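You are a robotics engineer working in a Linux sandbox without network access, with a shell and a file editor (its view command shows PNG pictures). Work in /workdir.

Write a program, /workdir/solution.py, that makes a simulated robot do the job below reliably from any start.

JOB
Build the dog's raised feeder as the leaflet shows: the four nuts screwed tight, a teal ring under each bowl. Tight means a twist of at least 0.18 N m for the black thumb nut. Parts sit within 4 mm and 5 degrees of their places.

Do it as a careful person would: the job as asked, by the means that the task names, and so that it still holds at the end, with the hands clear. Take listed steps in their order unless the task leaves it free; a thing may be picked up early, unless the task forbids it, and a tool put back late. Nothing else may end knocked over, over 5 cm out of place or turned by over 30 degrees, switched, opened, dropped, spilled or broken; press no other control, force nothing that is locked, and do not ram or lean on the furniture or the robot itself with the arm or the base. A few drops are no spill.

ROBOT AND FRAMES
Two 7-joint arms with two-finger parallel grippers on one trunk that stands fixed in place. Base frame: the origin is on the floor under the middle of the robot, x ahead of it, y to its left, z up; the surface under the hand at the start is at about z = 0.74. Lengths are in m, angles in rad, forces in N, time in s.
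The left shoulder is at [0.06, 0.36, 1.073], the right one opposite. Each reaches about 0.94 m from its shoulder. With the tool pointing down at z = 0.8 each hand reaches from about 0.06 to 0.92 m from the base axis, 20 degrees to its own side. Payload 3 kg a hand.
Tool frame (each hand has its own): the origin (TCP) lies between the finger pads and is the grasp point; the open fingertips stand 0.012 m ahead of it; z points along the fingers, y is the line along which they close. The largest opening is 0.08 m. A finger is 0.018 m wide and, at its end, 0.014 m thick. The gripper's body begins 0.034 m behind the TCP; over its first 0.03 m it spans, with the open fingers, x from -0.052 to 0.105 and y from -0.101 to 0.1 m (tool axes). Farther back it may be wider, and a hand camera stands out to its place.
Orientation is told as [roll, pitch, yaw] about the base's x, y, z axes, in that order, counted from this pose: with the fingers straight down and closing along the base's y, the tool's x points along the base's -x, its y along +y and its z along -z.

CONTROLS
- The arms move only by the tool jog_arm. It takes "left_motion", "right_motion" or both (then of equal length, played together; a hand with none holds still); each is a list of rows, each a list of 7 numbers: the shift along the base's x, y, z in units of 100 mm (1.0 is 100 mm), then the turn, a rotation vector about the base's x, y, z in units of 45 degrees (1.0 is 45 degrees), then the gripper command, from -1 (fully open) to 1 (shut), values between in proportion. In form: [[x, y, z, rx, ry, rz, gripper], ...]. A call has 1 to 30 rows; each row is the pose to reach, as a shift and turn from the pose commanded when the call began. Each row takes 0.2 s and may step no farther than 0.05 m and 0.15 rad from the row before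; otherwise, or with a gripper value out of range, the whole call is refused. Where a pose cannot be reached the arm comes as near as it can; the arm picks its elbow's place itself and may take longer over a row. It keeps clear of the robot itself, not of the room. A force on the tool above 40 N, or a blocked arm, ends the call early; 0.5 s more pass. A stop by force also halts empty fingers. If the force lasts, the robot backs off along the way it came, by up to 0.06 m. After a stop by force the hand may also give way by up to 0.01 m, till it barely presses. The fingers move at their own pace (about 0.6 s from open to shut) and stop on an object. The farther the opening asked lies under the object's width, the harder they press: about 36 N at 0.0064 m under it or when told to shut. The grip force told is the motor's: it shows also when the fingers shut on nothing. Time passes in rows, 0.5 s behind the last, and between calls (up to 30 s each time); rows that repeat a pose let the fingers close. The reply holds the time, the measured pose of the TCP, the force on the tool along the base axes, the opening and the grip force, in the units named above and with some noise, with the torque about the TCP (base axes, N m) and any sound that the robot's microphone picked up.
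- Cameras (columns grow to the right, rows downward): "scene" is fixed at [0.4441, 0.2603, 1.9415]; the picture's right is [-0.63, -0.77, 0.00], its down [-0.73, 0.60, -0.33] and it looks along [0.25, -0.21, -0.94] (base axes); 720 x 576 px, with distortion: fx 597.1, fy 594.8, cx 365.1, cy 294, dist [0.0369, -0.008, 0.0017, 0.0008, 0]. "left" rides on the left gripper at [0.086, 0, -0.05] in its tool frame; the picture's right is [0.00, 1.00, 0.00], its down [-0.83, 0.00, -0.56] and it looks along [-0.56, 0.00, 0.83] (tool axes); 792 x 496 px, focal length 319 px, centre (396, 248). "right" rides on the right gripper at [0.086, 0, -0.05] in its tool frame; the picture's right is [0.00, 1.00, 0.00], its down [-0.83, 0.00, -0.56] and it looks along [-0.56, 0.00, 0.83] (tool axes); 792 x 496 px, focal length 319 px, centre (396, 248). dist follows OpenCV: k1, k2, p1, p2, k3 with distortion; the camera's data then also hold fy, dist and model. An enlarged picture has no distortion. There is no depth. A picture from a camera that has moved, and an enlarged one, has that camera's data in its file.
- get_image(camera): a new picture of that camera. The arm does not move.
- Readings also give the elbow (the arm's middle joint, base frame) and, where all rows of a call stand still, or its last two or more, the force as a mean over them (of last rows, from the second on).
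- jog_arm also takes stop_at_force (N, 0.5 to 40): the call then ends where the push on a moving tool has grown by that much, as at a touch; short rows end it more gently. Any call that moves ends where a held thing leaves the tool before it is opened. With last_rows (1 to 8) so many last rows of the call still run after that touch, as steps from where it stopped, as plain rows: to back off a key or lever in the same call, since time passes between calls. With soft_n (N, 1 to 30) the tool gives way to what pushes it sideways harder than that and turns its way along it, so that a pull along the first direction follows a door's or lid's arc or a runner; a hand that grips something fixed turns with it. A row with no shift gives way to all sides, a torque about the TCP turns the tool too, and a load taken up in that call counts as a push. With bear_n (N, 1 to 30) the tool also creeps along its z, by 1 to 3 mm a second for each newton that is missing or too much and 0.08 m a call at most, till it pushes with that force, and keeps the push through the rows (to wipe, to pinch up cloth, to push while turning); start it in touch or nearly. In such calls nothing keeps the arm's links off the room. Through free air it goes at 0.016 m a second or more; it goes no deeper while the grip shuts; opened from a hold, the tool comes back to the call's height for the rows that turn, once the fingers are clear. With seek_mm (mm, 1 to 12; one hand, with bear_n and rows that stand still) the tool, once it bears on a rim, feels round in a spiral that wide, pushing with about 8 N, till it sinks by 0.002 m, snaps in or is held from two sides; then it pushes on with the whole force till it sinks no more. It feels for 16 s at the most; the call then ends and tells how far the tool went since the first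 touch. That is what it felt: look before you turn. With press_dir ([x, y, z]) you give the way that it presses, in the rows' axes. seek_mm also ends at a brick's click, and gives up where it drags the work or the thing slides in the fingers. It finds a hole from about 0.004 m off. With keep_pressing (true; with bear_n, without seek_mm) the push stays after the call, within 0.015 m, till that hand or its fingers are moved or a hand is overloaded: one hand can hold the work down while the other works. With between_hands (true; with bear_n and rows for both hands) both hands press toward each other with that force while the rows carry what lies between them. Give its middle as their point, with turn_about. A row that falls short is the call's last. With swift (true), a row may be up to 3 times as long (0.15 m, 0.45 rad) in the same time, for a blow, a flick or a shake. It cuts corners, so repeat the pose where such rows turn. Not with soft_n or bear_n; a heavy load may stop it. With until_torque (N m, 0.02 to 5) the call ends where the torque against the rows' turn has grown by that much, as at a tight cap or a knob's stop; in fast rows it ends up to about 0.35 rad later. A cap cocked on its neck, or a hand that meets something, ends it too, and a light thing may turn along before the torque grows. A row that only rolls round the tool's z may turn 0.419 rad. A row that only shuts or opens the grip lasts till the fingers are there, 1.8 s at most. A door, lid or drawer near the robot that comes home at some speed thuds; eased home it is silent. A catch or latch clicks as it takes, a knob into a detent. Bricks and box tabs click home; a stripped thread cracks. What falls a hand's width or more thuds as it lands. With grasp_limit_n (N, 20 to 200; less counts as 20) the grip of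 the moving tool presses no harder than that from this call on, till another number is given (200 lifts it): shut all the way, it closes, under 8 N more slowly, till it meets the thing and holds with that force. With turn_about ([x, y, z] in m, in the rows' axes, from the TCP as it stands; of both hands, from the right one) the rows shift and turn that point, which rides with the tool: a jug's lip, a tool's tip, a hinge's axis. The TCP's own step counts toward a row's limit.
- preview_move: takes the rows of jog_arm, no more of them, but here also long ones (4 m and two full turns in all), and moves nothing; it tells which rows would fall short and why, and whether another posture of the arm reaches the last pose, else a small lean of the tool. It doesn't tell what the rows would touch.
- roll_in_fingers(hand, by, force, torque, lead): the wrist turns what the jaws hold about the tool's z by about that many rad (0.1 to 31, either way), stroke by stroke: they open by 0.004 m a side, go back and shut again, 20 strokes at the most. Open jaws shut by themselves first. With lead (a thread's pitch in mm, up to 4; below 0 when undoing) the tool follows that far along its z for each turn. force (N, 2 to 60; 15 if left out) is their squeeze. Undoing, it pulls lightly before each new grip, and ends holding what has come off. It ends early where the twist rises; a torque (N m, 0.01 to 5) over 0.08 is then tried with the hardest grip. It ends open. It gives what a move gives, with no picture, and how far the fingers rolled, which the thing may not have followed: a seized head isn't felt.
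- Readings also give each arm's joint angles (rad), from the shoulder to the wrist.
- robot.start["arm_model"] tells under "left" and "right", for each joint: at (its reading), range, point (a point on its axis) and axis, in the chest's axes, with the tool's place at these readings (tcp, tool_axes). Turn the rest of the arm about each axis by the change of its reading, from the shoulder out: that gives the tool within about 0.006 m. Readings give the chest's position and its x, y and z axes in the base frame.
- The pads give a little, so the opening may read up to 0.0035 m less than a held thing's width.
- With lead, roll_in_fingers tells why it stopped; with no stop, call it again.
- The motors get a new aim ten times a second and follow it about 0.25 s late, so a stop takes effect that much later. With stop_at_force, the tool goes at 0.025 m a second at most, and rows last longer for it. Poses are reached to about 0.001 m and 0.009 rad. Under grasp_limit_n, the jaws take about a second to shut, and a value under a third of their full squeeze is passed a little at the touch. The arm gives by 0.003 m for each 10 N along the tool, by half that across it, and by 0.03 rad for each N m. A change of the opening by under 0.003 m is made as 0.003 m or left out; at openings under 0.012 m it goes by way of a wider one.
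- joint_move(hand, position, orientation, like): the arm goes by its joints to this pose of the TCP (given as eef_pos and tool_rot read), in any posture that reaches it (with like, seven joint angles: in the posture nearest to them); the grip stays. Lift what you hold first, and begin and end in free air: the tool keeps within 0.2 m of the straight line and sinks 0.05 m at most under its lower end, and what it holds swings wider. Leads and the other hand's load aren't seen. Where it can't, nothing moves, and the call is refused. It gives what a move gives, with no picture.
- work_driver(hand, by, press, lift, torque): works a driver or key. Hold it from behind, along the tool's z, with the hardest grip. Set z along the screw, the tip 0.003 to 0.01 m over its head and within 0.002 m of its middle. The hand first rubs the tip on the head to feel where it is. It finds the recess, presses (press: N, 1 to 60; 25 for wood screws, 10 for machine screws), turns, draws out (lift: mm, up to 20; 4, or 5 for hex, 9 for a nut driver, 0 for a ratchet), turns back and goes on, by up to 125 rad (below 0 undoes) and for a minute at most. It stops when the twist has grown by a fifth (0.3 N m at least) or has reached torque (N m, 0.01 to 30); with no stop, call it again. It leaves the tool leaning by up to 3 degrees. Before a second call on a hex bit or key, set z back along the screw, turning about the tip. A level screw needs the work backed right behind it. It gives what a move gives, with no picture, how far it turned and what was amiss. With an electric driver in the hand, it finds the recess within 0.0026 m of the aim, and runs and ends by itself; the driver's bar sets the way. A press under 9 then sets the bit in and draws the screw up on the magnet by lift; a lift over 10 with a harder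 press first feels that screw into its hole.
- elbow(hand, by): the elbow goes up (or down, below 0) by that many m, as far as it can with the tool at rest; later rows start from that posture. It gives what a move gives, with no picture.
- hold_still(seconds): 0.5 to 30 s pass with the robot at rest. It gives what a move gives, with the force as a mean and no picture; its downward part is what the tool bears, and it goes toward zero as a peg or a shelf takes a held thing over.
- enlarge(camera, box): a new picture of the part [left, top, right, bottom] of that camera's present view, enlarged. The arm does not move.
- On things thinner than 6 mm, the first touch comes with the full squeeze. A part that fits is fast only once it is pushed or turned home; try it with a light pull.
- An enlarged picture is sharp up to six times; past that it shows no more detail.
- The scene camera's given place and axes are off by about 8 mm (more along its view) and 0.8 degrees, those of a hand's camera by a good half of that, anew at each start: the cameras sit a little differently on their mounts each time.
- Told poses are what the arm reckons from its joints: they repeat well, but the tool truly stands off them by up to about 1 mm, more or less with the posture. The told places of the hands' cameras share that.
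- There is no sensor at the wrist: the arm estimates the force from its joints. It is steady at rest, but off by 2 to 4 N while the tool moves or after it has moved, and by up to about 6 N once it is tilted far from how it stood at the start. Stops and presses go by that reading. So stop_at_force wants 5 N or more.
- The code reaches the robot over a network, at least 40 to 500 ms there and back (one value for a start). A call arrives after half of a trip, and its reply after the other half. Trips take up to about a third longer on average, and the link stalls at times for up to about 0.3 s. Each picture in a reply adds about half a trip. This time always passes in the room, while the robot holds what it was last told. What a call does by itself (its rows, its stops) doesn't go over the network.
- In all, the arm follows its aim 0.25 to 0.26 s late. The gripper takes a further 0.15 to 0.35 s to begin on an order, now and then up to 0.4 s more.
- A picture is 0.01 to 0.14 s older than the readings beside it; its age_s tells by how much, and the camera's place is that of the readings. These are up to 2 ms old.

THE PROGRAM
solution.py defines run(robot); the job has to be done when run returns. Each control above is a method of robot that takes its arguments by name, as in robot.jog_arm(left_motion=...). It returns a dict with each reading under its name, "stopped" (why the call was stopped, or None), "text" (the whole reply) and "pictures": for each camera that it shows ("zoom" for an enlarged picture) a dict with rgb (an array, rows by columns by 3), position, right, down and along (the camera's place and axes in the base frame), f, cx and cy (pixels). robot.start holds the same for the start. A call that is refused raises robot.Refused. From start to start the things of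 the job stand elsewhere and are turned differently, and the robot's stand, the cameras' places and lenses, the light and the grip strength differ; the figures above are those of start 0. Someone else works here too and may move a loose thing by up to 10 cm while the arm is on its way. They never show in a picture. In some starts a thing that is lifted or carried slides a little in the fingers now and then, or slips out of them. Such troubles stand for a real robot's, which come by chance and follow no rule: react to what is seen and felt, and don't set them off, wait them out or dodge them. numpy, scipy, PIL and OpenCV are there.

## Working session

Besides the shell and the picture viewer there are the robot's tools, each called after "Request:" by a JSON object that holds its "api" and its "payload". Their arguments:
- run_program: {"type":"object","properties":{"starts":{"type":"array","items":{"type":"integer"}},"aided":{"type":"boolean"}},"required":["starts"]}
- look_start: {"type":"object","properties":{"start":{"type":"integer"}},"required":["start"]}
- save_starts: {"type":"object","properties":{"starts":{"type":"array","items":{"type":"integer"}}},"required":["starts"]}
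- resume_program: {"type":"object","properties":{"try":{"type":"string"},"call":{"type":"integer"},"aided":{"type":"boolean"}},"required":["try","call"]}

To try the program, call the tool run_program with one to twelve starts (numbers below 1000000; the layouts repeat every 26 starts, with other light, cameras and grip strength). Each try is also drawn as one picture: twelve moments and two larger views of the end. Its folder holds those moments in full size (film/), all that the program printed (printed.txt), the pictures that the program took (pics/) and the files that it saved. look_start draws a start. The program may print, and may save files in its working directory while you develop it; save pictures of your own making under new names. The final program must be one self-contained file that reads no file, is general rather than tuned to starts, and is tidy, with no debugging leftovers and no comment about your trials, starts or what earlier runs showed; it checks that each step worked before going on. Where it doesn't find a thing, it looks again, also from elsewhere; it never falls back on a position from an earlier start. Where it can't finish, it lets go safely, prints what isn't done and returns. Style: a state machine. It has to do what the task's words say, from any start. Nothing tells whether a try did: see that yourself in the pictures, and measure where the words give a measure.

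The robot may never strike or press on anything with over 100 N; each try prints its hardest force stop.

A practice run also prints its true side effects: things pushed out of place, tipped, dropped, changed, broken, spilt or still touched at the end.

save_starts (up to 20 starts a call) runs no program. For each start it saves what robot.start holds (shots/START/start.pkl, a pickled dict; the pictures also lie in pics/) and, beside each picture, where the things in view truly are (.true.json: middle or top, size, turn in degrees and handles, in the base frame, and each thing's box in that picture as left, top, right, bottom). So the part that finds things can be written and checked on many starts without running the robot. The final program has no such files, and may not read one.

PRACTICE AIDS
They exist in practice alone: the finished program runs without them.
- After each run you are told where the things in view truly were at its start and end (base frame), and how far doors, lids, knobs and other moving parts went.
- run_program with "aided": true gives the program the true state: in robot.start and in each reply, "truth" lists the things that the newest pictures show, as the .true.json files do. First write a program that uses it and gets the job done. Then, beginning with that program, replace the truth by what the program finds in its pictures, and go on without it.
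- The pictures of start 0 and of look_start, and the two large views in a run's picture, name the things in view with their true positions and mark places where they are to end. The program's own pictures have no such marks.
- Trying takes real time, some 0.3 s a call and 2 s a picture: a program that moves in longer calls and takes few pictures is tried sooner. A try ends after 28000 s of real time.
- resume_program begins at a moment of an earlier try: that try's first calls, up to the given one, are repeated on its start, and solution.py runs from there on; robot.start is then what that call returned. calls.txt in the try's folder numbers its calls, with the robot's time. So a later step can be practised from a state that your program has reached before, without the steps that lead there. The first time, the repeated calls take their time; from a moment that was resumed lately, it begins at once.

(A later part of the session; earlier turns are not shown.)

Request:
{"api": "run_program", "payload": {"starts": [81,83,84,86,89,90,92,98], "aided": true}}

```text
start 81: the program ran to its end; ended at 1597 s after 470 calls; force stops 0; side effects: none; picture: runs/016_start81/film.png
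truly, at the start (base frame, m): feeder base middle [0.765, 0.135, 0.8], turned -90.0 degrees; feeder top middle [0.763, 0.533, 0.767], turned 0.0 degrees; white leg middle [0.903, 0.4, 0.783], turned 180.0 degrees; white leg middle [0.72, 0.405, 0.783], turned 114.0 degrees; white leg middle [0.94, 0.341, 0.783], turned -26.0 degrees; white leg middle [0.768, 0.365, 0.783], turned -180.0 degrees; teal ring middle [0.665, -0.181, 0.755], turned -79.0 degrees; small steel bowl middle [0.876, -0.154, 0.772], turned -8.0 degrees; teal ring middle [0.643, -0.393, 0.754], turned 129.0 degrees; small steel bowl middle [0.827, -0.311, 0.772], turned 90.0 degrees; black thumb nut middle [0.934, 0.221, 0.75], turned -61.0 degrees; black thumb nut middle [0.576, 0.258, 0.75], turned 10.0 degrees; black thumb nut middle [0.631, 0.306, 0.75], turned 71.0 degrees; black thumb nut middle [0.568, 0.31, 0.75], turned -16.0 degrees; grey bowl board middle [0.749, -0.232, 0.744], turned -90.0 degrees
truly, at the end (base frame, m): feeder base middle [0.705, 0.128, 0.8], turned -90.0 degrees; feeder top middle [0.706, 0.127, 0.836], turned 90.0 degrees; white leg middle [0.635, 0.287, 0.796], turned 94.0 degrees; white leg middle [0.776, -0.033, 0.796], turned -45.0 degrees; white leg middle [0.635, -0.032, 0.796], turned 150.0 degrees; teal ring middle [0.704, 0.205, 0.836], turned -46.0 degrees; small steel bowl middle [0.706, 0.204, 0.822], turned 22.0 degrees; teal ring middle [0.705, 0.049, 0.836], turned 166.0 degrees; small steel bowl middle [0.705, 0.048, 0.822], turned 120.0 degrees; black thumb nut middle [0.636, -0.033, 0.851], turned -94.0 degrees; black thumb nut middle [0.634, 0.287, 0.851], turned 45.0 degrees; black thumb nut middle [0.774, 0.288, 0.851], turned 51.0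 degrees; black thumb nut middle [0.776, -0.032, 0.851], turned -11.0 degrees
fetch: the hand did not get to the nut
carry: stopped in row 5 (left hand): the held thing left the tool; the commanded pose is now the measured one

start 83: the program ran to its end; ended at 1478 s after 551 calls; force stops 0; side effects: none; picture: runs/016_start83/film.png
truly, at the start (base frame, m): feeder base middle [0.765, 0.135, 0.8], turned -90.0 degrees; feeder top middle [0.763, 0.533, 0.767], turned 0.0 degrees; white leg middle [0.903, 0.4, 0.783], turned 180.0 degrees; white leg middle [0.768, 0.399, 0.783], turned 119.0 degrees; white leg middle [0.951, 0.229, 0.775], turned -3.0 degrees; white leg middle [0.583, 0.16, 0.775], turned 99.0 degrees; teal ring middle [0.667, -0.147, 0.755], turned 90.0 degrees; small steel bowl middle [0.845, -0.161, 0.772], turned 61.0 degrees; teal ring middle [0.613, -0.376, 0.753], turned 152.0 degrees; small steel bowl middle [0.84, -0.376, 0.772], turned 109.0 degrees; black thumb nut middle [0.55, 0.434, 0.75], turned -22.0 degrees; black thumb nut middle [0.598, 0.31, 0.75], turned -56.0 degrees; black thumb nut middle [0.634, 0.16, 0.75], turned -170.0 degrees; black thumb nut middle [0.568, 0.358, 0.751], turned -174.0 degrees; grey parts board middle [0.763, 0.485, 0.751], turned 0.0 degrees; grey bowl board middle [0.745, -0.225, 0.744], turned -90.0 degrees
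truly, at the end (base frame, m): feeder base middle [0.701, 0.13, 0.8], turned -90.0 degrees; feeder top middle [0.701, 0.129, 0.836], turned 90.0 degrees; white leg middle [0.771, -0.03, 0.796], turned -32.0 degrees; white leg middle [0.631, -0.03, 0.796], turned 79.0 degrees; teal ring middle [0.701, 0.209, 0.836], turned 118.0 degrees; small steel bowl middle [0.702, 0.209, 0.822], turned 105.0 degrees; teal ring middle [0.702, 0.052, 0.837], turned -136.0 degrees; small steel bowl middle [0.703, 0.05, 0.823], turned 147.0 degrees; black thumb nut middle [0.631, -0.03, 0.851], turned 3.0 degrees; black thumb nut middle [0.631, 0.29, 0.851], turned 5.0 degrees; black thumb nut middle [0.771, -0.03, 0.851], turned -103.0 degrees; black thumb nut middle [0.771, 0.29, 0.857], turned 164.0 degrees
tighten: the nut is not tight
tighten: the nut is not tight
release: the nut does not sit in its place
tighten: the nut is not on its rod
tighten: the nut is not on its rod
tighten: the nut is not on its rod

start 84: the program ran to its end; ended at 1512 s after 462 calls; force stops 0; side effects: none; picture: runs/016_start84/film.png
truly, at the start (base frame, m): feeder base middle [0.765, 0.085, 0.8], turned -90.0 degrees; feeder top middle [0.762, 0.495, 0.767], turned -1.0 degrees; white leg middle [0.901, 0.361, 0.783], turned 179.0 degrees; white leg middle [0.626, 0.368, 0.783], turned -175.0 degrees; white leg middle [0.587, 0.256, 0.775], turned -164.0 degrees; white leg middle [0.61, 0.112, 0.775], turned -49.0 degrees; teal ring middle [0.667, -0.197, 0.755], turned 90.0 degrees; small steel bowl middle [0.823, -0.197, 0.772], turned 90.0 degrees; teal ring middle [0.611, -0.403, 0.753], turned 118.0 degrees; small steel bowl middle [0.889, -0.375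, 0.772], turned -149.0 degrees; black thumb nut middle [0.929, 0.22, 0.75], turned -8.0 degrees; black thumb nut middle [0.604, 0.2, 0.75], turned 136.0 degrees; black thumb nut middle [0.628, 0.017, 0.75], turned -124.0 degrees; black thumb nut middle [0.582, 0.306, 0.758], turned -180.0 degrees; grey bowl board middle [0.745, -0.275, 0.744], turned -90.0 degrees; grey parts board middle [0.761, 0.447, 0.751], turned -1.0 degrees
truly, at the end (base frame, m): feeder base middle [0.726, 0.084, 0.8], turned -89.0 degrees; feeder top middle [0.725, 0.084, 0.836], turned 91.0 degrees; white leg middle [0.794, 0.245, 0.796], turned 157.0 degrees; white leg middle [0.653, 0.243, 0.796], turned 172.0 degrees; white leg middle [0.798, -0.075, 0.796], turned 165.0 degrees; white leg middle [0.657, -0.077, 0.796], turned -59.0 degrees; teal ring middle [0.724, 0.006, 0.836], turned 22.0 degrees; small steel bowl middle [0.724, 0.007, 0.822], turned 134.0 degrees; teal ring middle [0.722, 0.161, 0.836], turned -97.0 degrees; small steel bowl middle [0.723, 0.16, 0.822], turned -113.0 degrees; black thumb nut middle [0.654, 0.243, 0.851], turned 158.0 degrees; black thumb nut middle [0.797, -0.075, 0.851], turned 64.0 degrees; black thumb nut middle [0.657, -0.077, 0.851], turned 175.0 degrees; black thumb nut middle [0.794, 0.245, 0.851], turned 155.0 degrees
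release: the ring does not sit in its place
release: the ring does not sit in its place

start 86: the program ran to its end; ended at 1334 s after 431 calls; force stops 0; side effects: none; picture: runs/016_start86/film.png
truly, at the start (base frame, m): feeder base middle [0.765, 0.085, 0.8], turned -90.0 degrees; feeder top middle [0.763, 0.483, 0.767], turned 0.0 degrees; white leg middle [0.903, 0.35, 0.783], turned 180.0 degrees; white leg middle [0.858, 0.315, 0.783], turned 180.0 degrees; white leg middle [0.705, 0.355, 0.783], turned 34.0 degrees; white leg middle [0.81, 0.351, 0.783], turned 112.0 degrees; teal ring middle [0.667, -0.197, 0.755], turned 90.0 degrees; small steel bowl middle [0.823, -0.197, 0.772], turned 90.0 degrees; teal ring middle [0.637, -0.409, 0.755], turned -120.0 degrees; small steel bowl middle [0.883, -0.395, 0.772], turned -48.0 degrees; black thumb nut middle [0.928, 0.245, 0.75], turned -68.0 degrees; black thumb nut middle [0.634, 0.074, 0.75], turned 103.0 degrees; black thumb nut middle [0.59, 0.161, 0.75], turned -161.0 degrees; black thumb nut middle [0.607, 0.246, 0.75], turned 159.0 degrees; grey bowl board middle [0.745, -0.275, 0.744], turned -90.0 degrees
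truly, at the end (base frame, m): feeder base middle [0.722, 0.081, 0.8], turned -89.0 degrees; feeder top middle [0.723, 0.081, 0.836], turned 91.0 degrees; white leg middle [0.795, -0.078, 0.796], turned 151.0 degrees; white leg middle [0.653, -0.08, 0.796], turned 131.0 degrees; white leg middle [0.65, 0.241, 0.796], turned 24.0 degrees; white leg middle [0.791, 0.242, 0.796], turned 114.0 degrees; teal ring middle [0.724, 0.16, 0.836], turned 132.0 degrees; small steel bowl middle [0.724, 0.003, 0.822], turned 132.0 degrees; teal ring middle [0.725, 0.002, 0.836], turned -85.0 degrees; small steel bowl middle [0.726, 0.161, 0.822], turned -1.0 degrees; black thumb nut middle [0.791, 0.242, 0.851], turned 112.0 degrees; black thumb nut middle [0.654, -0.079, 0.851], turned 96.0 degrees; black thumb nut middle [0.794, -0.078, 0.851], turned -151.0 degrees; black thumb nut middle [0.651, 0.241, 0.851], turned 138.0 degrees

start 89: the program ran to its end; ended at 1241 s after 404 calls; force stops 0; side effects: none; picture: runs/016_start89/film.png
truly, at the start (base frame, m): feeder base middle [0.765, 0.085, 0.8], turned -90.0 degrees; feeder top middle [0.763, 0.483, 0.767], turned 0.0 degrees; white leg middle [0.903, 0.35, 0.783], turned 180.0 degrees; white leg middle [0.858, 0.315, 0.783], turned 180.0 degrees; white leg middle [0.948, 0.188, 0.775], turned -61.0 degrees; white leg middle [0.799, 0.345, 0.783], turned 173.0 degrees; teal ring middle [0.667, -0.197, 0.755], turned 90.0 degrees; small steel bowl middle [0.843, -0.18, 0.772], turned 88.0 degrees; teal ring middle [0.634, -0.414, 0.754], turned -64.0 degrees; small steel bowl middle [0.857, -0.408, 0.772], turned 154.0 degrees; black thumb nut middle [0.552, 0.3, 0.753], turned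 93.0 degrees; black thumb nut middle [0.615, 0.202, 0.75], turned -92.0 degrees; black thumb nut middle [0.586, 0.251, 0.75], turned -91.0 degrees; black thumb nut middle [0.62, 0.071, 0.75], turned -5.0 degrees; grey bowl board middle [0.745, -0.275, 0.744], turned -90.0 degrees; grey parts board middle [0.763, 0.435, 0.751], turned 0.0 degrees
truly, at the end (base frame, m): feeder base middle [0.723, 0.083, 0.8], turned -90.0 degrees; feeder top middle [0.724, 0.083, 0.836], turned 90.0 degrees; white leg middle [0.794, 0.243, 0.796], turned 160.0 degrees; white leg middle [0.652, -0.077, 0.796], turned 112.0 degrees; white leg middle [0.793, -0.077, 0.796], turned -81.0 degrees; white leg middle [0.653, 0.244, 0.796], turned 158.0 degrees; teal ring middle [0.723, 0.161, 0.836], turned 121.0 degrees; small steel bowl middle [0.722, 0.162, 0.822], turned 108.0 degrees; teal ring middle [0.722, 0.005, 0.836], turned -21.0 degrees; small steel bowl middle [0.723, 0.006, 0.822], turned -176.0 degrees; black thumb nut middle [0.793, -0.077, 0.851], turned 8.0 degrees; black thumb nut middle [0.654, 0.244, 0.851], turned -158.0 degrees; black thumb nut middle [0.794, 0.243, 0.851], turned -99.0 degrees; black thumb nut middle [0.653, -0.076, 0.851], turned -26.0 degrees

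start 90: the program ran to its end; ended at 1028 s after 358 calls; force stops 0; side effects: none; picture: runs/016_start90/film.png
truly, at the start (base frame, m): feeder base middle [0.765, 0.185, 0.8], turned -90.0 degrees; feeder top middle [0.763, 0.583, 0.767], turned 0.0 degrees; white leg middle [0.881, 0.452, 0.783], turned 59.0 degrees; white leg middle [0.722, 0.457, 0.783], turned -68.0 degrees; white leg middle [0.589, 0.437, 0.783], turned 139.0 degrees; white leg middle [0.622, 0.333, 0.775], turned 46.0 degrees; teal ring middle [0.667, -0.097, 0.755], turned 90.0 degrees; small steel bowl middle [0.823, -0.097, 0.772], turned 90.0 degrees; teal ring middle [0.621, -0.305, 0.754], turned -46.0 degrees; small steel bowl middle [0.819, -0.312, 0.772], turned -88.0 degrees; black thumb nut middle [0.591, 0.27, 0.75], turned -159.0 degrees; black thumb nut middle [0.941, 0.289, 0.75], turned 68.0 degrees; black thumb nut middle [0.591, 0.178, 0.75], turned 174.0 degrees; black thumb nut middle [0.609, 0.116, 0.75], turned 93.0 degrees; grey bowl board middle [0.745, -0.175, 0.744], turned -90.0 degrees
truly, at the end (base frame, m): feeder base middle [0.704, 0.186, 0.8], turned -90.0 degrees; feeder top middle [0.703, 0.186, 0.836], turned 90.0 degrees; white leg middle [0.775, 0.026, 0.796], turned 10.0 degrees; white leg middle [0.634, 0.025, 0.796], turned -117.0 degrees; teal ring middle [0.667, -0.097, 0.755], turned 90.0 degrees; small steel bowl middle [0.823, -0.097, 0.772], turned 90.0 degrees; teal ring middle [0.621, -0.305, 0.754], turned -46.0 degrees; small steel bowl middle [0.819, -0.312, 0.772], turned -88.0 degrees; black thumb nut middle [0.633, 0.345, 0.851], turned -145.0 degrees; black thumb nut middle [0.962, 0.34, 0.75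], turned 68.0 degrees; black thumb nut middle [0.634, 0.025, 0.851], turned 141.0 degrees; black thumb nut middle [0.773, 0.346, 0.851], turned 126.0 degrees
release: the leg does not sit in its place
fetch: the fingers missed the nut
The next part is out of the hands' reach.
Not done: 1 nut(s) not in place
Not done: 2 ring(s) not in place
Not done: 2 bowl(s) not in place

start 92: the program ran to its end; ended at 1423 s after 391 calls; force stops 0; side effects: none; picture: runs/016_start92/film.png
truly, at the start (base frame, m): feeder base middle [0.815, 0.085, 0.8], turned -90.0 degrees; feeder top middle [0.813, 0.483, 0.767], turned 0.0 degrees; white leg middle [0.953, 0.35, 0.783], turned 180.0 degrees; white leg middle [0.818, 0.356, 0.783], turned -173.0 degrees; white leg middle [0.863, 0.35, 0.783], turned 180.0 degrees; white leg middle [0.628, 0.079, 0.775], turned -28.0 degrees; teal ring middle [0.669, -0.21, 0.755], turned 28.0 degrees; small steel bowl middle [0.873, -0.197, 0.772], turned 90.0 degrees; teal ring middle [0.698, -0.415, 0.755], turned -174.0 degrees; small steel bowl middle [0.896, -0.442, 0.771], turned 9.0 degrees; black thumb nut middle [0.751, 0.359, 0.758], turned -143.0 degrees; black thumb nut middle [0.607, 0.317, 0.75], turned 76.0 degrees; black thumb nut middle [0.693, 0.35, 0.758], turned 180.0 degrees; black thumb nut middle [0.659, 0.163, 0.75], turned -41.0 degrees; grey bowl board middle [0.795, -0.275, 0.744], turned -90.0 degrees
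truly, at the end (base frame, m): feeder base middle [0.73, 0.091, 0.8], turned -91.0 degrees; feeder top middle [0.729, 0.092, 0.836], turned 89.0 degrees; white leg middle [0.802, 0.251, 0.796], turned 129.0 degrees; white leg middle [0.661, 0.252, 0.796], turned 177.0 degrees; white leg middle [0.657, -0.068, 0.796], turned 161.0 degrees; white leg middle [0.798, -0.07, 0.796], turned -86.0 degrees; teal ring middle [0.731, 0.169, 0.836], turned 57.0 degrees; small steel bowl middle [0.73, 0.17, 0.822], turned 119.0 degrees; teal ring middle [0.729, 0.014, 0.836], turned -146.0 degrees; small steel bowl middle [0.73, 0.013, 0.822], turned 41.0 degrees; black thumb nut middle [0.662, 0.252, 0.851], turned -105.0 degrees; black thumb nut middle [0.802, 0.25, 0.851], turned 43.0 degrees; black thumb nut middle [0.657, -0.068, 0.851], turned 147.0 degrees; black thumb nut middle [0.797, -0.07, 0.851], turned -84.0 degrees

start 98: the program ran to its end; ended at 1353 s after 421 calls; force stops 0; side effects: none; picture: runs/016_start98/film.png
truly, at the start (base frame, m): feeder base middle [0.765, 0.185, 0.8], turned -90.0 degrees; feeder top middle [0.76, 0.587, 0.767], turned 0.0 degrees; white leg middle [0.901, 0.455, 0.783], turned -180.0 degrees; white leg middle [0.944, 0.308, 0.775], turned 164.0 degrees; white leg middle [0.549, 0.355, 0.753], turned 171.0 degrees; white leg middle [0.6, 0.326, 0.775], turned -28.0 degrees; teal ring middle [0.667, -0.097, 0.755], turned 90.0 degrees; small steel bowl middle [0.823, -0.136, 0.772], turned 86.0 degrees; teal ring middle [0.667, -0.253, 0.755], turned 90.0 degrees; small steel bowl middle [0.858, -0.341, 0.771], turned -66.0 degrees; black thumb nut middle [0.926, 0.256, 0.75], turned 85.0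 degrees; black thumb nut middle [0.669, 0.468, 0.758], turned -3.0 degrees; black thumb nut middle [0.605, 0.24, 0.75], turned 86.0 degrees; black thumb nut middle [0.593, 0.443, 0.758], turned 12.0 degrees; grey bowl board middle [0.745, -0.175, 0.744], turned -90.0 degrees; grey parts board middle [0.76, 0.539, 0.751], turned 0.0 degrees
truly, at the end (base frame, m): feeder base middle [0.701, 0.184, 0.8], turned -90.0 degrees; feeder top middle [0.702, 0.183, 0.836], turned 90.0 degrees; white leg middle [0.632, 0.024, 0.796], turned 142.0 degrees; white leg middle [0.772, 0.026, 0.796], turned 134.0 degrees; white leg middle [0.629, 0.344, 0.796], turned -28.0 degrees; teal ring middle [0.701, 0.261, 0.836], turned 118.0 degrees; small steel bowl middle [0.705, 0.107, 0.822], turned 108.0 degrees; teal ring middle [0.704, 0.105, 0.836], turned 129.0 degrees; small steel bowl middle [0.702, 0.263, 0.822], turned 29.0 degrees; black thumb nut middle [0.773, 0.025, 0.851], turned 38.0 degrees; black thumb nut middle [0.633, 0.024, 0.851], turned -58.0 degrees; black thumb nut middle [0.77, 0.345, 0.851], turned 96.0 degrees; black thumb nut middle [0.63, 0.344, 0.851], turned -16.0 degrees
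fetch: the fingers missed the nut
```

```bash
cd /workdir/dev; python odd.py 016_start81 016_start83 016_start90 | cut -c1-230
```

```text
== 016_start81
FETCH t150 c80 left leg [0.901 0.398 0.783] -> 1 [0.835 0.294 0.796] cost 3.0 tilt 20
   feel short 48.3
FETCH t196 c102 left leg [0.939 0.339 0.783] -> 3 [ 0.833 -0.026  0.796] cost 4.2 tilt 30
   part leg score 0.50 moved [ 0.9  1.7 -0.5] err [-0.5 -0.2 -0. ] tilt 0/0.1
FETCH t284 c154 left nut [0.933 0.22  0.75 ] -> None [ 0.616 -0.282  0.758] cost 10.8 tilt 40
     | 161 jog_arm the left wrist leant on something, up to 9 N {'l': ([0.9302, 0.2198, 0.7634], [-0.5, 1.8, -2.7])}
   feel short 3.1
TROUBLE fetch the hand did not get to the nut t301 c161
     | 162 jog_arm the left wrist leant on something, up to 10 N {'l': ([0.9302, 0.2198, 0.7634], [-0.5, 1.8, -2.7]), 'r': ([0.4499, -0.4799, 1.0794], [-1.2, -0.6, -0.3])}
     | 163 jog_arm the left wrist leant on something, up to 12 N {'l': ([0.9292, 0.2206, 0.9572], [-0.4, -1.1, -3.0])}
FETCH t322 c175 left nut [0.933 0.22  0.75 ] -> None [ 0.616 -0.283  0.758] cost 14.7 tilt 40
     | 182 jog_arm the left wrist leant on something, up to 8 N {'l': ([0.9299, 0.2196, 0.7623], [-0.7, 2.5, -0.8])}
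   feel short 2.1
     | 183 jog_arm the left wrist leant on something, up to 14 N {'l': ([0.9289, 0.2181, 0.7622], [0.6, 0.4, -0.4])}
     | 184 jog_arm the left wrist leant on something, up to 12 N {'l': ([0.9288, 0.2198, 0.9582], [0.3, 0.0, -0.2])}
FETCH t905 c289 left nut [0.737 0.396 0.758] -> 0 [0.635 0.287 0.858] cost 2.1 tilt 0
     | 300 jog_arm heard: thud ; stopped in row 5 (left hand): the held thing left the tool; the commanded pose is now the measured one {'l': ([0.6391, 0.2927, 0.9599], [-0.2, 2.1, -3.2])}
TROUBLE carry stopped in row 5 (left hand): the held thing left the tool; the commanded pose is now the measured one t928 c300
FETCH t1548 c441 right bowl [ 0.875 -0.155  0.772] -> 0 [0.705 0.203 0.822] cost 5.1 tilt 13
   frame 0.96 moved [ 0.2 -0.3 -0. ] -0.06 err [ 1.  -3.1  0. ] tilt 0/0.0 dyaw 0.4
END t1597 c470 [] troubles 2 elbows {'left': [0.11, 0.46, 1.01], 'right': [-0.4, -0.16, 1.14]}
== 016_start83
FETCH t79 c40 right leg [0.583 0.159 0.775] -> 2 [ 0.695 -0.026  0.796] cost 2.1 tilt 0
   feel short 48.5
FETCH t190 c102 left leg [0.903 0.399 0.783] -> 1 [0.836 0.295 0.796] cost 2.8 tilt 20
   feel short 47.8
FETCH t248 c136 left nut [0.568 0.358 0.75 ] -> None [0.612 0.398 0.758] cost 4.4 tilt 15
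   hold nut 0.71 moved [-0.3  0.  -0.5] rot [ 0.  -9.3 -0. ] err [ 0.7 -0.1 -0.3] tilt 9/9.2 | planned err [ 0.6  0.  -0.9] tilt 9/0.1
FETCH t282 c156 left leg [0.95  0.228 0.775] -> 3 [ 0.78  -0.025  0.796] cost 7.4 tilt 40
   part leg score 0.54 moved [ 0.1  0.2 -0.3] err [-0.7 -0.4 -0.3] tilt 0/0.1
   frame 0.34 moved [ 0.1 -0.1  0. ] 0.00 err [-0.4 -0.4  0. ] tilt 0/0.0 dyaw 0.4
TIGHTEN t381 c217
   frame 0.34 moved [-1.9 -2.   0. ] -0.07 err [2.8 0.1 0. ] tilt 0/0.0 dyaw 0.1
   seated nut False 0.18 0.31 [ 0.   0.3 -1.8] err [ 5.  -0.6  5.3] tilt 0/0.1
TROUBLE tighten the nut is not tight t570 c233
TIGHTEN t586 c247
TROUBLE tighten the nut is not tight t637 c261
FETCH t726 c289 right nut [ 0.703 -0.293  0.758] -> 3 [ 0.774 -0.032  0.858] cost 2.1 tilt 5
   frame 0.44 moved [1.1 1.  0. ] -0.42 err [3.3 0.3 0. ] tilt 0/0.0 dyaw -1.1
   frame 0.34 moved [-0.7  1.7  0. ] 0.29 err [2.5 2.  0. ] tilt 0/0.0 dyaw -0.8
TIGHTEN t759 c311
   frame 0.39 moved [ 0.6  1.1 -0. ] -0.22 err [3.2 3.1 0. ] tilt 0/0.0 dyaw -1.0
FETCH t930 c326 left nut [0.613 0.398 0.758] -> 1 [0.779 0.29  0.858] cost 2.1 tilt 0
   frame 0.27 moved [-1.2 -6.2  0. ] -0.10 err [ 1.4 -3.5  0. ] tilt 0/0.0 dyaw -0.3
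   feel short 6.3
   seated nut False 0.12 0.09 [ 0.3  0.  -1. ] err [-4.5 -2.1 -0.9] tilt 0/0.1
TROUBLE release the nut does not sit in its place t970 c349
FETCH t1043 c376 left nut [0.83  0.379 0.758] -> 0 [0.64  0.291 0.858] cost 2.2 tilt 0
   frame 0.33 moved [-0.2 -3.6  0. ] 0.51 err [ 1.3 -3.4  0. ] tilt 0/0.0 dyaw 0.1
   feel short 6.8
   frame 0.54 moved [0.3 0.3 0. ] -0.43 err [ 1.6 -3.1  0. ] tilt 0/0.0 dyaw -0.4
   seated nut True 0.5 0.96 [-0.6  0.  -5.8] err [ 2.8 -2.5 -5.7] tilt 0/0.6
TIGHTEN t1077 c398
   frame 0.43 moved [-0.  -1.7  0. ] 0.29 err [ 1.6 -4.8  0. ] tilt 0/0.0 dyaw -0.1
   seated nut False 0.15 0.22 [ 0.   0.6 -4.6] err [ 2.6 -4.  -4.5] tilt 0/0.2
TROUBLE tighten the nut is not on its rod t1081 c402
TIGHTEN t1097 c416
   frame 0.32 moved [1.3 0.2 0. ] 0.77 err [ 0.7 -0.8  0. ] tilt 0/0.0 dyaw 1.4
   seated nut False 0.14 0.2 [-0.1  0.7 -7.1] err [-2.4 -1.6 -7. ] tilt 0/0.2
TROUBLE tighten the nut is not on its rod t1108 c421
TIGHTEN t1122 c435
   frame 0.31 moved [ 1.5 -0.2 -0. ] 0.91 err [ 0.8 -1.3 -0. ] tilt 0/0.0 dyaw 1.5
   seated nut False 0.12 0.14 [-0.2  0.4 -6.7] err [-2.7 -2.5 -6.6] tilt 0/0.1
TROUBLE tighten the nut is not on its rod t1132 c440
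TIGHTEN t1148 c454
   frame 0.7 moved [-5.   0.1  0. ] 1.08 err [-0.2 -1.3  0. ] tilt 0/0.0 dyaw 0.2
FETCH t1429 c522 right bowl [ 0.801 -0.204  0.772] -> 0 [0.701 0.206 0.822] cost 5.1 tilt 13
END t1478 c551 [] troubles 6 elbows {'left': [0.16, 0.49, 1.03], 'right': [-0.4, -0.15, 1.11]}
== 016_start90
FETCH t69 c38 left leg [0.587 0.437 0.783] -> 0 [0.693 0.346 0.796] cost 2.1 tilt 0
   frame 0.51 moved [ 0.3 -5.1  0. ] -0.12 err [-1.3 -4.1  0. ] tilt 0/0.0 dyaw -0.1
   feel short 6.8
   frame 0.48 moved [-0.4 -0.7  0. ] 0.08 err [-1.7 -4.8  0. ] tilt 0/0.0 dyaw 0.0
   seated leg False 0.1 0.02 [ 0.   0.  -0.1] err [-1.7 -4.8 -0.5] tilt 0/0.0
TROUBLE release the leg does not sit in its place t110 c60
FETCH t156 c93 left leg [0.721 0.457 0.783] -> 2 [0.693 0.026 0.796] cost 2.1 tilt 0
   feel short 48.3
FETCH t220 c135 left leg [0.62  0.334 0.775] -> 1 [0.833 0.346 0.796] cost 2.3 tilt 5
   feel short 48.2
FETCH t254 c157 left leg [0.88  0.452 0.783] -> 3 [0.833 0.025 0.796] cost 2.8 tilt 20
   feel short 47.9
FETCH t309 c191 left nut [0.939 0.289 0.75 ] -> None [0.889 0.442 0.758] cost 9.3 tilt 40
TROUBLE fetch the fingers missed the nut t326 c199
FETCH t342 c213 left top [0.761 0.583 0.772] -> 0 [0.707 0.188 0.841] cost 1.3 tilt 0
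   frame 0.29 moved [-0.9  0.   0. ] 0.06 err [-2.6  0.7  0. ] tilt 0/0.0 dyaw -0.1
FETCH t381 c233 right nut [ 0.715 -0.239  0.758] -> 2 [0.636 0.027 0.858] cost 2.1 tilt 5
   frame 0.27 moved [ 1.3  2.3 -0. ] 0.44 err [-1.3  3.   0. ] tilt 0/0.0 dyaw 0.3
   feel short 6.7
TIGHTEN t831 c330
END t1028 c358 ['1 nut(s) not in place', '2 ring(s) not in place', '2 bowl(s) not in place'] troubles 2 elbows {'left': [0.15, 0.48, 1.01], 'right': [-0.39, -0.18, 1.15]}
```

```bash
cd /workdir/runs; ls 016_start86; cat 016_start86/printed.txt | head; grep -A9 "^TIGHTEN" 016_start86/log.txt | cut -c1-330 | head -24
```

```text
calls.txt
film
film.png
log.txt
pics
printed.txt
rec.pkl
solution.py
TIGHTEN t386 c218
   frame 0.66 moved [-0.3  0.1  0. ] 0.01 err [ 2.1 -0.   0. ] tilt 0/0.0 dyaw -0.0
   seated nut True 0.47 0.97 [-0.1  0.7 -1.1] err [ 2.9  0.7 -1. ] tilt 0/0.4
     | 225 roll_in_fingers fingers rolled: 17.977 ; strokes: 7 {'r': ([0.6569, -0.0751, 0.8595], [0.3, -0.6, 1.6])}
     | 226 roll_in_fingers fingers rolled: 15.708 ; strokes: 6 {'r': ([0.6569, -0.0757, 0.8573], [0.8, 0.1, 1.2])}
     | 227 roll_in_fingers fingers rolled: 5.219 ; strokes: 4 ; stopped: the twist at the wrist rose to the torque asked for {'r': ([0.6563, -0.0771, 0.8566], [0.2, 1.3, 2.6])}
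   frame 0.61 moved [-0.8 -1.9  0. ] 0.04 err [2.4 0.1 0. ] tilt 0/0.0 dyaw 0.0
   seated nut True 0.54 0.97 [-0.2  0.6 -8.3] err [ 2.2  0.7 -1.2] tilt 0/0.4
FETCH t563 c233 left nut [0.601 0.343 0.758] -> 0 [0.658 0.243 0.858] cost 1.9 tilt 0
   part nut score 0.95 moved [0.  0.3 0.5] err [0.8 0.7 0.5] tilt 0/0.0
--
TIGHTEN t598 c256
   frame 0.61 moved [-0.3  1.3  0. ] 0.22 err [2.3 0.4 0. ] tilt 0/0.0 dyaw -0.1
   seated nut True 0.48 0.93 [ 0.1  0.6 -0.8] err [ 1.6  0.1 -0.7] tilt 0/0.3
     | 263 roll_in_fingers fingers rolled: 19.548 ; strokes: 7 {'l': ([0.6564, 0.2444, 0.8579], [1.8, -1.6, -0.5])}
     | 264 roll_in_fingers fingers rolled: 15.708 ; strokes: 6 {'l': ([0.6557, 0.2426, 0.8548], [3.0, 1.6, 1.9])}
     | 265 roll_in_fingers fingers rolled: 2.461 ; strokes: 3 ; stopped: the twist at the wrist rose to the torque asked for {'l': ([0.6538, 0.2417, 0.8548], [1.3, -0.1, -0.7])}
   frame 0.62 moved [-2.8 -0.6 -0. ] 0.76 err [1.5 0.8 0. ] tilt 0/0.0 dyaw -0.3
   seated nut True 0.55 0.93 [-0.3  0.3 -7.5] err [ 1.3  1.2 -0.4] tilt 0/0.6
FETCH t767 c271 left nut [0.68  0.349 0.758] -> 1 [0.794 0.244 0.858] cost 2.1 tilt 0
   part nut score 0.95 moved [-0.5 -0.6  0.5] err [0.3 0.5 0.5] tilt 0/0.0
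--
TIGHTEN t797 c293
   frame 0.67 moved [0.7 0.4 0. ] 0.15 err [ 1.8 -1.4  0. ] tilt 0/0.0 dyaw -0.3
```

```bash
cd /workdir/dev; python odd.py 016_start84 016_start86 016_start89 016_start92 016_start98 | grep -v "feel short 4[78]" | cut -c1-200; sed -n '/TIGHTEN t1148/,/FETCH/p' ../runs/016_start83/log.txt | cut -c1-250;  sed -n '/TIGHTEN t381/,/FETCH/p' ../runs/016_start83/log.txt | cut -c1-250; grep found ../runs/016_start83/log.txt | tail -3
```

```text
== 016_start84
FETCH t121 c59 right leg [0.607 0.114 0.775] -> 2 [ 0.692 -0.074  0.796] cost 2.1 tilt 0
   hold leg 0.81 moved [-1.7 -0.1 -0.2] rot [ 0.2 -0.6 -0. ] err [-2.7 -0.7 -0.2] tilt 0/0.6 | planned err [-4.2 -1.4 -0.4] tilt 0/0.3
   feel short 7.7
FETCH t167 c81 right leg [0.585 0.257 0.775] -> 3 [ 0.833 -0.075  0.796] cost 2.5 tilt 15
   frame 0.56 moved [-1.1  0.   0. ] -0.01 err [-3.6 -0.4  0. ] tilt 0/0.0 dyaw 0.0
   feel short 7.4
   frame 0.54 moved [-0.2  0.1 -0. ] 0.05 err [-3.8 -0.4  0. ] tilt 0/0.0 dyaw 0.1
FETCH t210 c102 left leg [0.897 0.36  0.783] -> 1 [0.831 0.245 0.796] cost 2.7 tilt 15
   frame 0.53 moved [0.8 1.3 0. ] -0.53 err [-3.1  0.9  0. ] tilt 0/0.0 dyaw -0.5
   frame 0.52 moved [-0.   0.4 -0. ] 0.04 err [-3.1  1.3  0. ] tilt 0/0.0 dyaw -0.4
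FETCH t349 c175 left nut [0.58  0.307 0.758] -> 1 [0.799 0.246 0.858] cost 1.9 tilt 0
   frame 0.51 moved [-1.9  0.8 -0. ] -0.42 err [-3.6  1.9  0. ] tilt 0/0.0 dyaw -0.6
   frame 0.66 moved [ 0.  -0.5  0. ] 0.46 err [-3.6  1.4  0. ] tilt 0/0.0 dyaw -0.1
TIGHTEN t381 c196
   frame 0.73 moved [-0.   0.1 -0. ] -0.04 err [-3.6  1.5  0. ] tilt 0/0.0 dyaw -0.2
TIGHTEN t848 c270
   frame 0.69 moved [-2.5 -1.1  0. ] 0.04 err [-3.2  0.6  0. ] tilt 0/0.0 dyaw -0.0
   frame 0.67 moved [-0.3 -0.   0. ] -0.12 err [-3.5  0.6  0. ] tilt 0/0.0 dyaw -0.1
TIGHTEN t1070 c308
   frame 0.75 moved [-3.8  0.3 -0. ] 0.27 err [-3.9 -0.   0. ] tilt 0/0.0 dyaw -0.0
   frame 0.77 moved [-0.9 -1.8  0. ] -0.09 err [-3.8 -0.8  0. ] tilt 0/0.0 dyaw -0.1
FETCH t1261 c323 right ring [ 0.608 -0.401  0.752] -> 0 [0.72  0.161 0.836] cost 2.8 tilt 14
   seated ring False 0.94 0.97 [ 0.4 -1.8  6.3] err [-1.3 -1.2 -1.9] tilt 6/6.1
TROUBLE release the ring does not sit in its place t1294 c340
   seated ring True 0.53 0.75 [ 2.  -1.7  3.3] err [-1.1  0.3 -4.9] tilt 6/3.0
FETCH t1310 c353 right ring [ 0.664 -0.196  0.756] -> 1 [0.723 0.007 0.836] cost 2.9 tilt 0
   part ring score 0.94 moved [ 0.6 -0.8 -0.9] err [-2.9 -0.   0.1] tilt 0/0.2
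   frame 0.7 moved [-0.8 -0.3  0. ] 0.34 err [-4.3  0.6  0. ] tilt 0/0.0 dyaw -0.3
   frame 0.87 moved [ 0.2 -0.3  0. ] -0.06 err [-4.1  0.3  0. ] tilt 0/0.0 dyaw -0.3
   seated ring False 0.97 0.98 [-1.9  0.5  6.3] err [-3.1 -0.1 -1.9] tilt 6/5.8
TROUBLE release the ring does not sit in its place t1346 c370
FETCH t1398 c400 left ring [0.724 0.161 0.839] -> 0 [0.723 0.163 0.836] cost 3.1 tilt 3
   part ring score 0.49 moved [ 0.5  1.4 -0.1] err [-0.6  1.5 -4.6] tilt 6/3.5
   hold ring 0.39 moved [-1.1  0.1 -0.6] rot [ 0.1 -1.2 -0.3] err [-2.3  1.3 -2.9] tilt 4/1.1 | planned err [-2.8  2.3 -3.5] tilt 4/0.2
FETCH t1426 c416 right bowl [ 0.819 -0.196  0.772] -> 1 [0.724 0.008 0.822] cost 5.0 tilt 13
   part bowl score 0.95 moved [ 0.8  0.6 -0.9] err [-3.   1.3 -0.4] tilt 0/0.2
   hold bowl 0.87 moved [ 0.6 -2.5  1.9] rot [ 0.6  0.7 -0. ] err [-2.7  0.4 -2.1] tilt 1/0.8 | planned err [-2.8  2.5  0.3] tilt 1/0.1
   frame 0.93 moved [ 0.1 -0.2 -0. ] 0.07 err [-3.2  0.7  0. ] tilt 0/0.0 dyaw -0.3
FETCH t1458 c433 right bowl [ 0.885 -0.374  0.772] -> 0 [0.722 0.163 0.822] cost 5.1 tilt 13
   part bowl score 0.88 moved [ 0.4 -2.3 -0.9] err [-3.6 -1.1 -0.4] tilt 0/0.1
END t1512 c462 [] troubles 2 elbows {'left': [0.23, 0.44, 0.99], 'right': [-0.42, -0.12, 1.14]}
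== 016_start86
FETCH t112 c58 left leg [0.705 0.356 0.783] -> 0 [0.696 0.245 0.796] cost 2.1 tilt 0
   feel short 49.7
FETCH t149 c80 left leg [0.859 0.316 0.783] -> 2 [ 0.696 -0.075  0.796] cost 3.2 tilt 5
   feel short 49.7
FETCH t187 c102 left leg [0.81  0.352 0.783] -> 1 [0.836 0.246 0.796] cost 2.2 tilt 5
   feel short 49.7
FETCH t347 c196 right nut [ 0.747 -0.353  0.758] -> 2 [ 0.659 -0.075  0.858] cost 1.9 tilt 0
   hold nut 0.45 moved [-0.  -0.1  0.5] rot [ 0. -0.  0.] err [ 2.6  0.6 -0.8] tilt 0/0.1 | planned err [ 2.6  0.7 -0.3] tilt 0/0.1
   feel short 5.7
   seated nut True 0.46 0.97 [-0.3  0.8 -1.7] err [ 3.1  0.7 -1.6] tilt 0/0.4
FETCH t563 c233 left nut [0.601 0.343 0.758] -> 0 [0.658 0.243 0.858] cost 1.9 tilt 0
   seated nut True 0.49 0.97 [ 0.   0.5 -3.6] err [ 2.5 -1.  -3.5] tilt 0/0.3
FETCH t1191 c346 right ring [ 0.639 -0.408  0.754] -> 1 [0.725 0.003 0.836] cost 2.9 tilt 7
   frame 0.67 moved [1.  0.6 0. ] 0.01 err [3.2 0.7 0. ] tilt 0/0.0 dyaw -0.2
   feel short 4.1
   feel short 2.4
   frame 0.75 moved [ 0.3 -0.1  0. ] -0.15 err [3.2 0.6 0. ] tilt 0/0.0 dyaw -0.2
   seated ring True 0.52 0.49 [1.3 0.4 1.3] err [ 1.5  0.  -6.9] tilt 6/0.6
FETCH t1258 c386 right bowl [ 0.824 -0.197  0.772] -> 1 [0.726 0.003 0.822] cost 5.0 tilt 13
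   frame 0.94 moved [0.6 0.2 0. ] -0.10 err [3.2 0.2 0. ] tilt 0/0.0 dyaw -0.3
   frame 0.89 moved [-0.1  0.1  0. ] 0.05 err [3.2 0.2 0. ] tilt 0/0.0 dyaw -0.3
FETCH t1285 c402 right bowl [ 0.885 -0.394  0.772] -> 0 [0.724 0.159 0.822] cost 5.1 tilt 13
END t1334 c431 [] troubles 0 elbows {'left': [0.17, 0.43, 1.03], 'right': [-0.4, -0.15, 1.15]}
== 016_start89
FETCH t211 c133 left leg [0.945 0.189 0.775] -> 3 [ 0.797 -0.075  0.796] cost 8.1 tilt 45
   part leg score 0.47 moved [ 2.4 -1.5  0.1] err [-0.2 -0.7  0.1] tilt 0/0.1
   frame 0.35 moved [-0.3 -1.1  0. ] -0.20 err [ 0.9 -1.   0. ] tilt 0/0.0 dyaw -0.4
   frame 0.35 moved [-0.3  0.3  0. ] -0.05 err [ 0.6 -0.7  0. ] tilt 0/0.0 dyaw -0.5
FETCH t244 c155 left top [0.764 0.483 0.772] -> 0 [0.727 0.084 0.841] cost 1.3 tilt 0
   frame 0.34 moved [-0.4  0.4  0. ] -0.07 err [ 0.2 -0.3  0. ] tilt 0/0.0 dyaw -0.5
FETCH t491 c211 left nut [0.637 0.347 0.758] -> 0 [0.655 0.245 0.858] cost 2.0 tilt 0
   frame 0.31 moved [-0.8 -1.6  0. ] -0.14 err [-2.  -1.3  0. ] tilt 0/0.0 dyaw -0.1
   feel short 7.6
FETCH t1201 c375 right bowl [ 0.841 -0.179  0.772] -> 0 [0.721 0.161 0.822] cost 5.2 tilt 13
END t1241 c404 [] troubles 0 elbows {'left': [0.14, 0.46, 1.03], 'right': [-0.41, -0.09, 1.11]}
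== 016_start92
FETCH t112 c60 left leg [0.861 0.35  0.783] -> 2 [ 0.745 -0.074  0.796] cost 2.4 tilt 10
FETCH t211 c116 left leg [0.951 0.351 0.783] -> 1 [0.799 0.246 0.796] cost 5.0 tilt 40
   part leg score 0.54 moved [ 1.9 -0.4 -0.2] err [-0.2  0.2 -0.2] tilt 0/0.1
FETCH t1010 c271 left nut [0.607 0.318 0.75 ] -> 1 [0.795 0.244 0.858] cost 2.9 tilt 15
   frame 0.74 moved [5.1 4.5 0. ] 0.03 err [-0.2  1.6  0. ] tilt 0/0.0 dyaw 0.1
FETCH t1376 c362 right bowl [ 0.872 -0.195  0.772] -> 0 [0.73  0.17  0.822] cost 5.1 tilt 13
END t1422 c391 [] troubles 0 elbows {'left': [0.14, 0.52, 1.04], 'right': [-0.46, -0.16, 1.1]}
== 016_start98
FETCH t162 c92 left leg [0.941 0.307 0.775] -> 3 [0.778 0.025 0.796] cost 4.3 tilt 35
   part leg score 0.54 moved [ 2.6  0.8 -0.4] err [-0.8 -0.6 -0.4] tilt 0/0.1
FETCH t198 c114 left nut [0.925 0.254 0.75 ] -> None [0.857 0.458 0.758] cost 5.8 tilt 35
TROUBLE fetch the fingers missed the nut t214 c121
FETCH t310 c176 left top [0.76  0.586 0.772] -> 0 [0.706 0.185 0.841] cost 1.3 tilt 0
   feel short 2.5
FETCH t343 c195 left nut [0.593 0.442 0.758] -> 0 [0.636 0.344 0.858] cost 2.0 tilt 0
   frame 0.34 moved [-0.8  0.1  0. ] -0.11 err [-0.8 -1.   0. ] tilt 0/0.0 dyaw -0.1
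   frame 0.34 moved [ 0.3 -0.3  0. ] 0.20 err [-0.5 -1.3  0. ] tilt 0/0.0 dyaw 0.1
TIGHTEN t372 c216
   frame 0.65 moved [-4.4  0.5  0. ] 0.39 err [-0.1 -0.6  0. ] tilt 0/0.0 dyaw -0.1
FETCH t1242 c359 right ring [ 0.667 -0.252  0.756] -> 1 [0.702 0.105 0.836] cost 2.9 tilt 0
   feel short 2.0
   seated ring True 0.48 0.47 [3.  0.2 1.4] err [-0.7  0.6 -6.8] tilt 6/1.6
FETCH t1302 c392 right bowl [ 0.858 -0.339  0.771] -> 0 [0.701 0.263 0.822] cost 6.1 tilt 6
END t1353 c421 [] troubles 1 elbows {'left': [0.17, 0.49, 1.03], 'right': [-0.39, -0.15, 1.11]}
TIGHTEN t1148 c454
   frame 0.46 moved [2.4 0.5 0. ] -0.44 err [ 1.9 -0.3  0. ] tilt 0/0.0 dyaw 0.1
   seated nut True 0.46 0.94 [-0.3  0.1 -2.4] err [ 2.2 -0.1 -2.3] tilt 0/0.4
     | 462 roll_in_fingers fingers rolled: 19.548 ; strokes: 8 {'l': ([0.6337, 0.2897, 0.8589], [0.2, 0.6, 0.8])}
     | 463 roll_in_fingers fingers rolled: 15.533 ; strokes: 6 {'l': ([0.6308, 0.2893, 0.8566], [1.2, -0.1, 1.4])}
     | 464 roll_in_fingers fingers rolled: 2.251 ; strokes: 4 ; stopped: the twist at the wrist rose to the torque asked for {'l': ([0.6303, 0.2892, 0.8561], [1.5, -1.2, 1.9])}
   frame 0.7 moved [-5.   0.1  0. ] 1.08 err [-0.2 -1.3  0. ] tilt 0/0.0 dyaw 0.2
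   seated nut True 0.42 0.92 [ 0.1  0.7 -6.9] err [-0.5 -0.8  0.2] tilt 0/0.3
FETCH t1333 c470 right ring [ 0.614 -0.376  0.752] -> 1 [0.701 0.051 0.836] cost 2.6 tilt 8
TIGHTEN t381 c217
   frame 0.36 moved [-0.3 -1.1 -0. ] 0.68 err [ 2.7 -0.9  0. ] tilt 0/0.0 dyaw 0.1
   seated nut True 0.41 0.96 [ 0.2  0.1 -0.6] err [ 2.3  0.1 -0.5] tilt 0/0.1
     | 225 roll_in_fingers fingers rolled: 17.977 ; strokes: 7 {'r': ([0.6395, -0.0264, 0.8596], [0.3, -1.4, 0.5])}
     | 226 roll_in_fingers fingers rolled: 15.533 ; strokes: 6 {'r': ([0.6379, -0.0273, 0.8561], [-1.0, -0.2, 1.8])}
     | 227 roll_in_fingers fingers rolled: 3.368 ; strokes: 5 ; stopped: the twist at the wrist rose to the torque asked for {'r': ([0.6338, -0.0272, 0.856], [-0.9, -2.7, 2.5])}
   frame 0.34 moved [-1.9 -2.   0. ] -0.07 err [2.8 0.1 0. ] tilt 0/0.0 dyaw 0.1
   seated nut False 0.18 0.31 [ 0.   0.3 -1.8] err [ 5.  -0.6  5.3] tilt 0/0.1
TROUBLE tighten the nut is not tight t570 c233
RECOVER t570 c233
SURVEY t574 c235
   seated nut True 0.53 0.79 [-0.3  1.2 -6.8] err [ 0.7 -1.1  0.3] tilt 0/0.3
   found 8 BA(705,131,761) l0(635,291,796) l1(775,290,796) l2(634,-29,796) l3(774,-30,796) TO0(705,131,841) n2(634,-29,858) b(841,-377,772,L1) b(802,-205,772) r(668,-148,756) r(614,-376,752,L4) PA(764,485,748) BO(746,-226,748) n(704,-293,758) n(831,3
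TIGHTEN t586 c247
   frame 0.36 moved [2.3 0.3 0. ] -0.52 err [ 1.9 -1.2  0. ] tilt 0/0.0 dyaw -0.7
   seated nut True 0.44 0.96 [-0.1  0.2 -6.9] err [ 1.8 -1.1  0.2] tilt 0/0.1
     | 255 roll_in_fingers fingers rolled: 2.321 ; strokes: 4 ; stopped: it turns too hard, or the strokes slip, at about 0.36 N m {'r': ([0.6344, -0.0297, 0.8573], [-1.5, -2.0, 0.9])}
   frame 0.36 moved [ 0.6 -1.3  0. ] 0.31 err [ 2.5 -1.5  0. ] tilt 0/0.0 dyaw -0.4
   seated nut True 0.43 0.95 [ 0.   0.3 -7. ] err [ 1.3 -0.7  0.1] tilt 0/0.3
TROUBLE tighten the nut is not tight t637 c261
RECOVER t637 c261
SURVEY t641 c263
   seated nut True 0.51 0.85 [-0.4  1.  -6.9] err [ 0.1 -0.9  0.2] tilt 0/0.3
   found 8 BA(705,129,761) l0(634,289,796) l1(774,290,796) l2(636,-31,796) l3(776,-30,796) TO0(705,129,841) n2(636,-31,858) b(841,-376,772,L1) b(802,-205,772) r(668,-148,756) r(614,-376,752,L5) PA(764,485,748) BO(746,-226,748) n(703,-293,758) n(831,3
TIGHTEN t654 c275
   frame 0.38 moved [2.5 0.4 0. ] -0.61 err [ 2.5 -1.2  0. ] tilt 0/0.0 dyaw -0.4
   seated nut True 0.48 0.95 [ 0.1  0.3 -7.2] err [ 1.4 -0.4 -0.1] tilt 0/0.2
     | 283 roll_in_fingers fingers rolled: 6.161 ; strokes: 6 ; stopped: the twist at the wrist rose to the torque asked for {'r': ([0.6336, -0.0299, 0.8571], [0.5, -0.9, 2.5])}
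   frame 0.37 moved [-1.3 -1.5  0. ] -0.23 err [ 2.2 -0.7  0. ] tilt 0/0.0 dyaw -0.6
   seated nut True 0.46 0.96 [ 0.1  0.3 -7.3] err [ 1.5 -0.6 -0.2] tilt 0/0.1
FETCH t726 c289 right nut [ 0.703 -0.293  0.758] -> 3 [ 0.774 -0.032  0.858] cost 2.1 tilt 5
   found 8 BA(703,128,761) l0(635,288,796) l1(775,287,796) l2(632,-32,796) l3(772,-33,796) TO0(703,128,841) n0(635,288,858) n1(775,287,858) n2(632,-32,858) n3(772,-33,858) b(841,-377,772,L1) b(801,-205,772) r(668,-148,756) r(614,-376,752,L4) PA(763,484,748) BO(746,-226,748)
   found 8 BA(703,128,761) l0(635,289,796) l1(775,288,796) l2(632,-31,796) l3(772,-32,796) TO0(703,128,841) n0(635,289,858) n1(775,288,858) n2(632,-31,858) n3(772,-32,858) b(841,-376,772,L1) b(801,-204,772) r(668,-148,756) r(614,-376,752,L5) PA(763,484,748) BO(745,-226,748)
   found 8 BA(700,129,761) l0(629,288,796) l1(769,289,796) l2(632,-32,796) l3(772,-31,796) TO0(700,129,841) b0(700,207,822) b1(701,51,822) r0(700,207,836) r1(701,51,836) n0(629,288,858) n1(769,289,858) n2(632,-32,858) n3(772,-31,858) PA(763,484,748) BO(746,-226,748)
```

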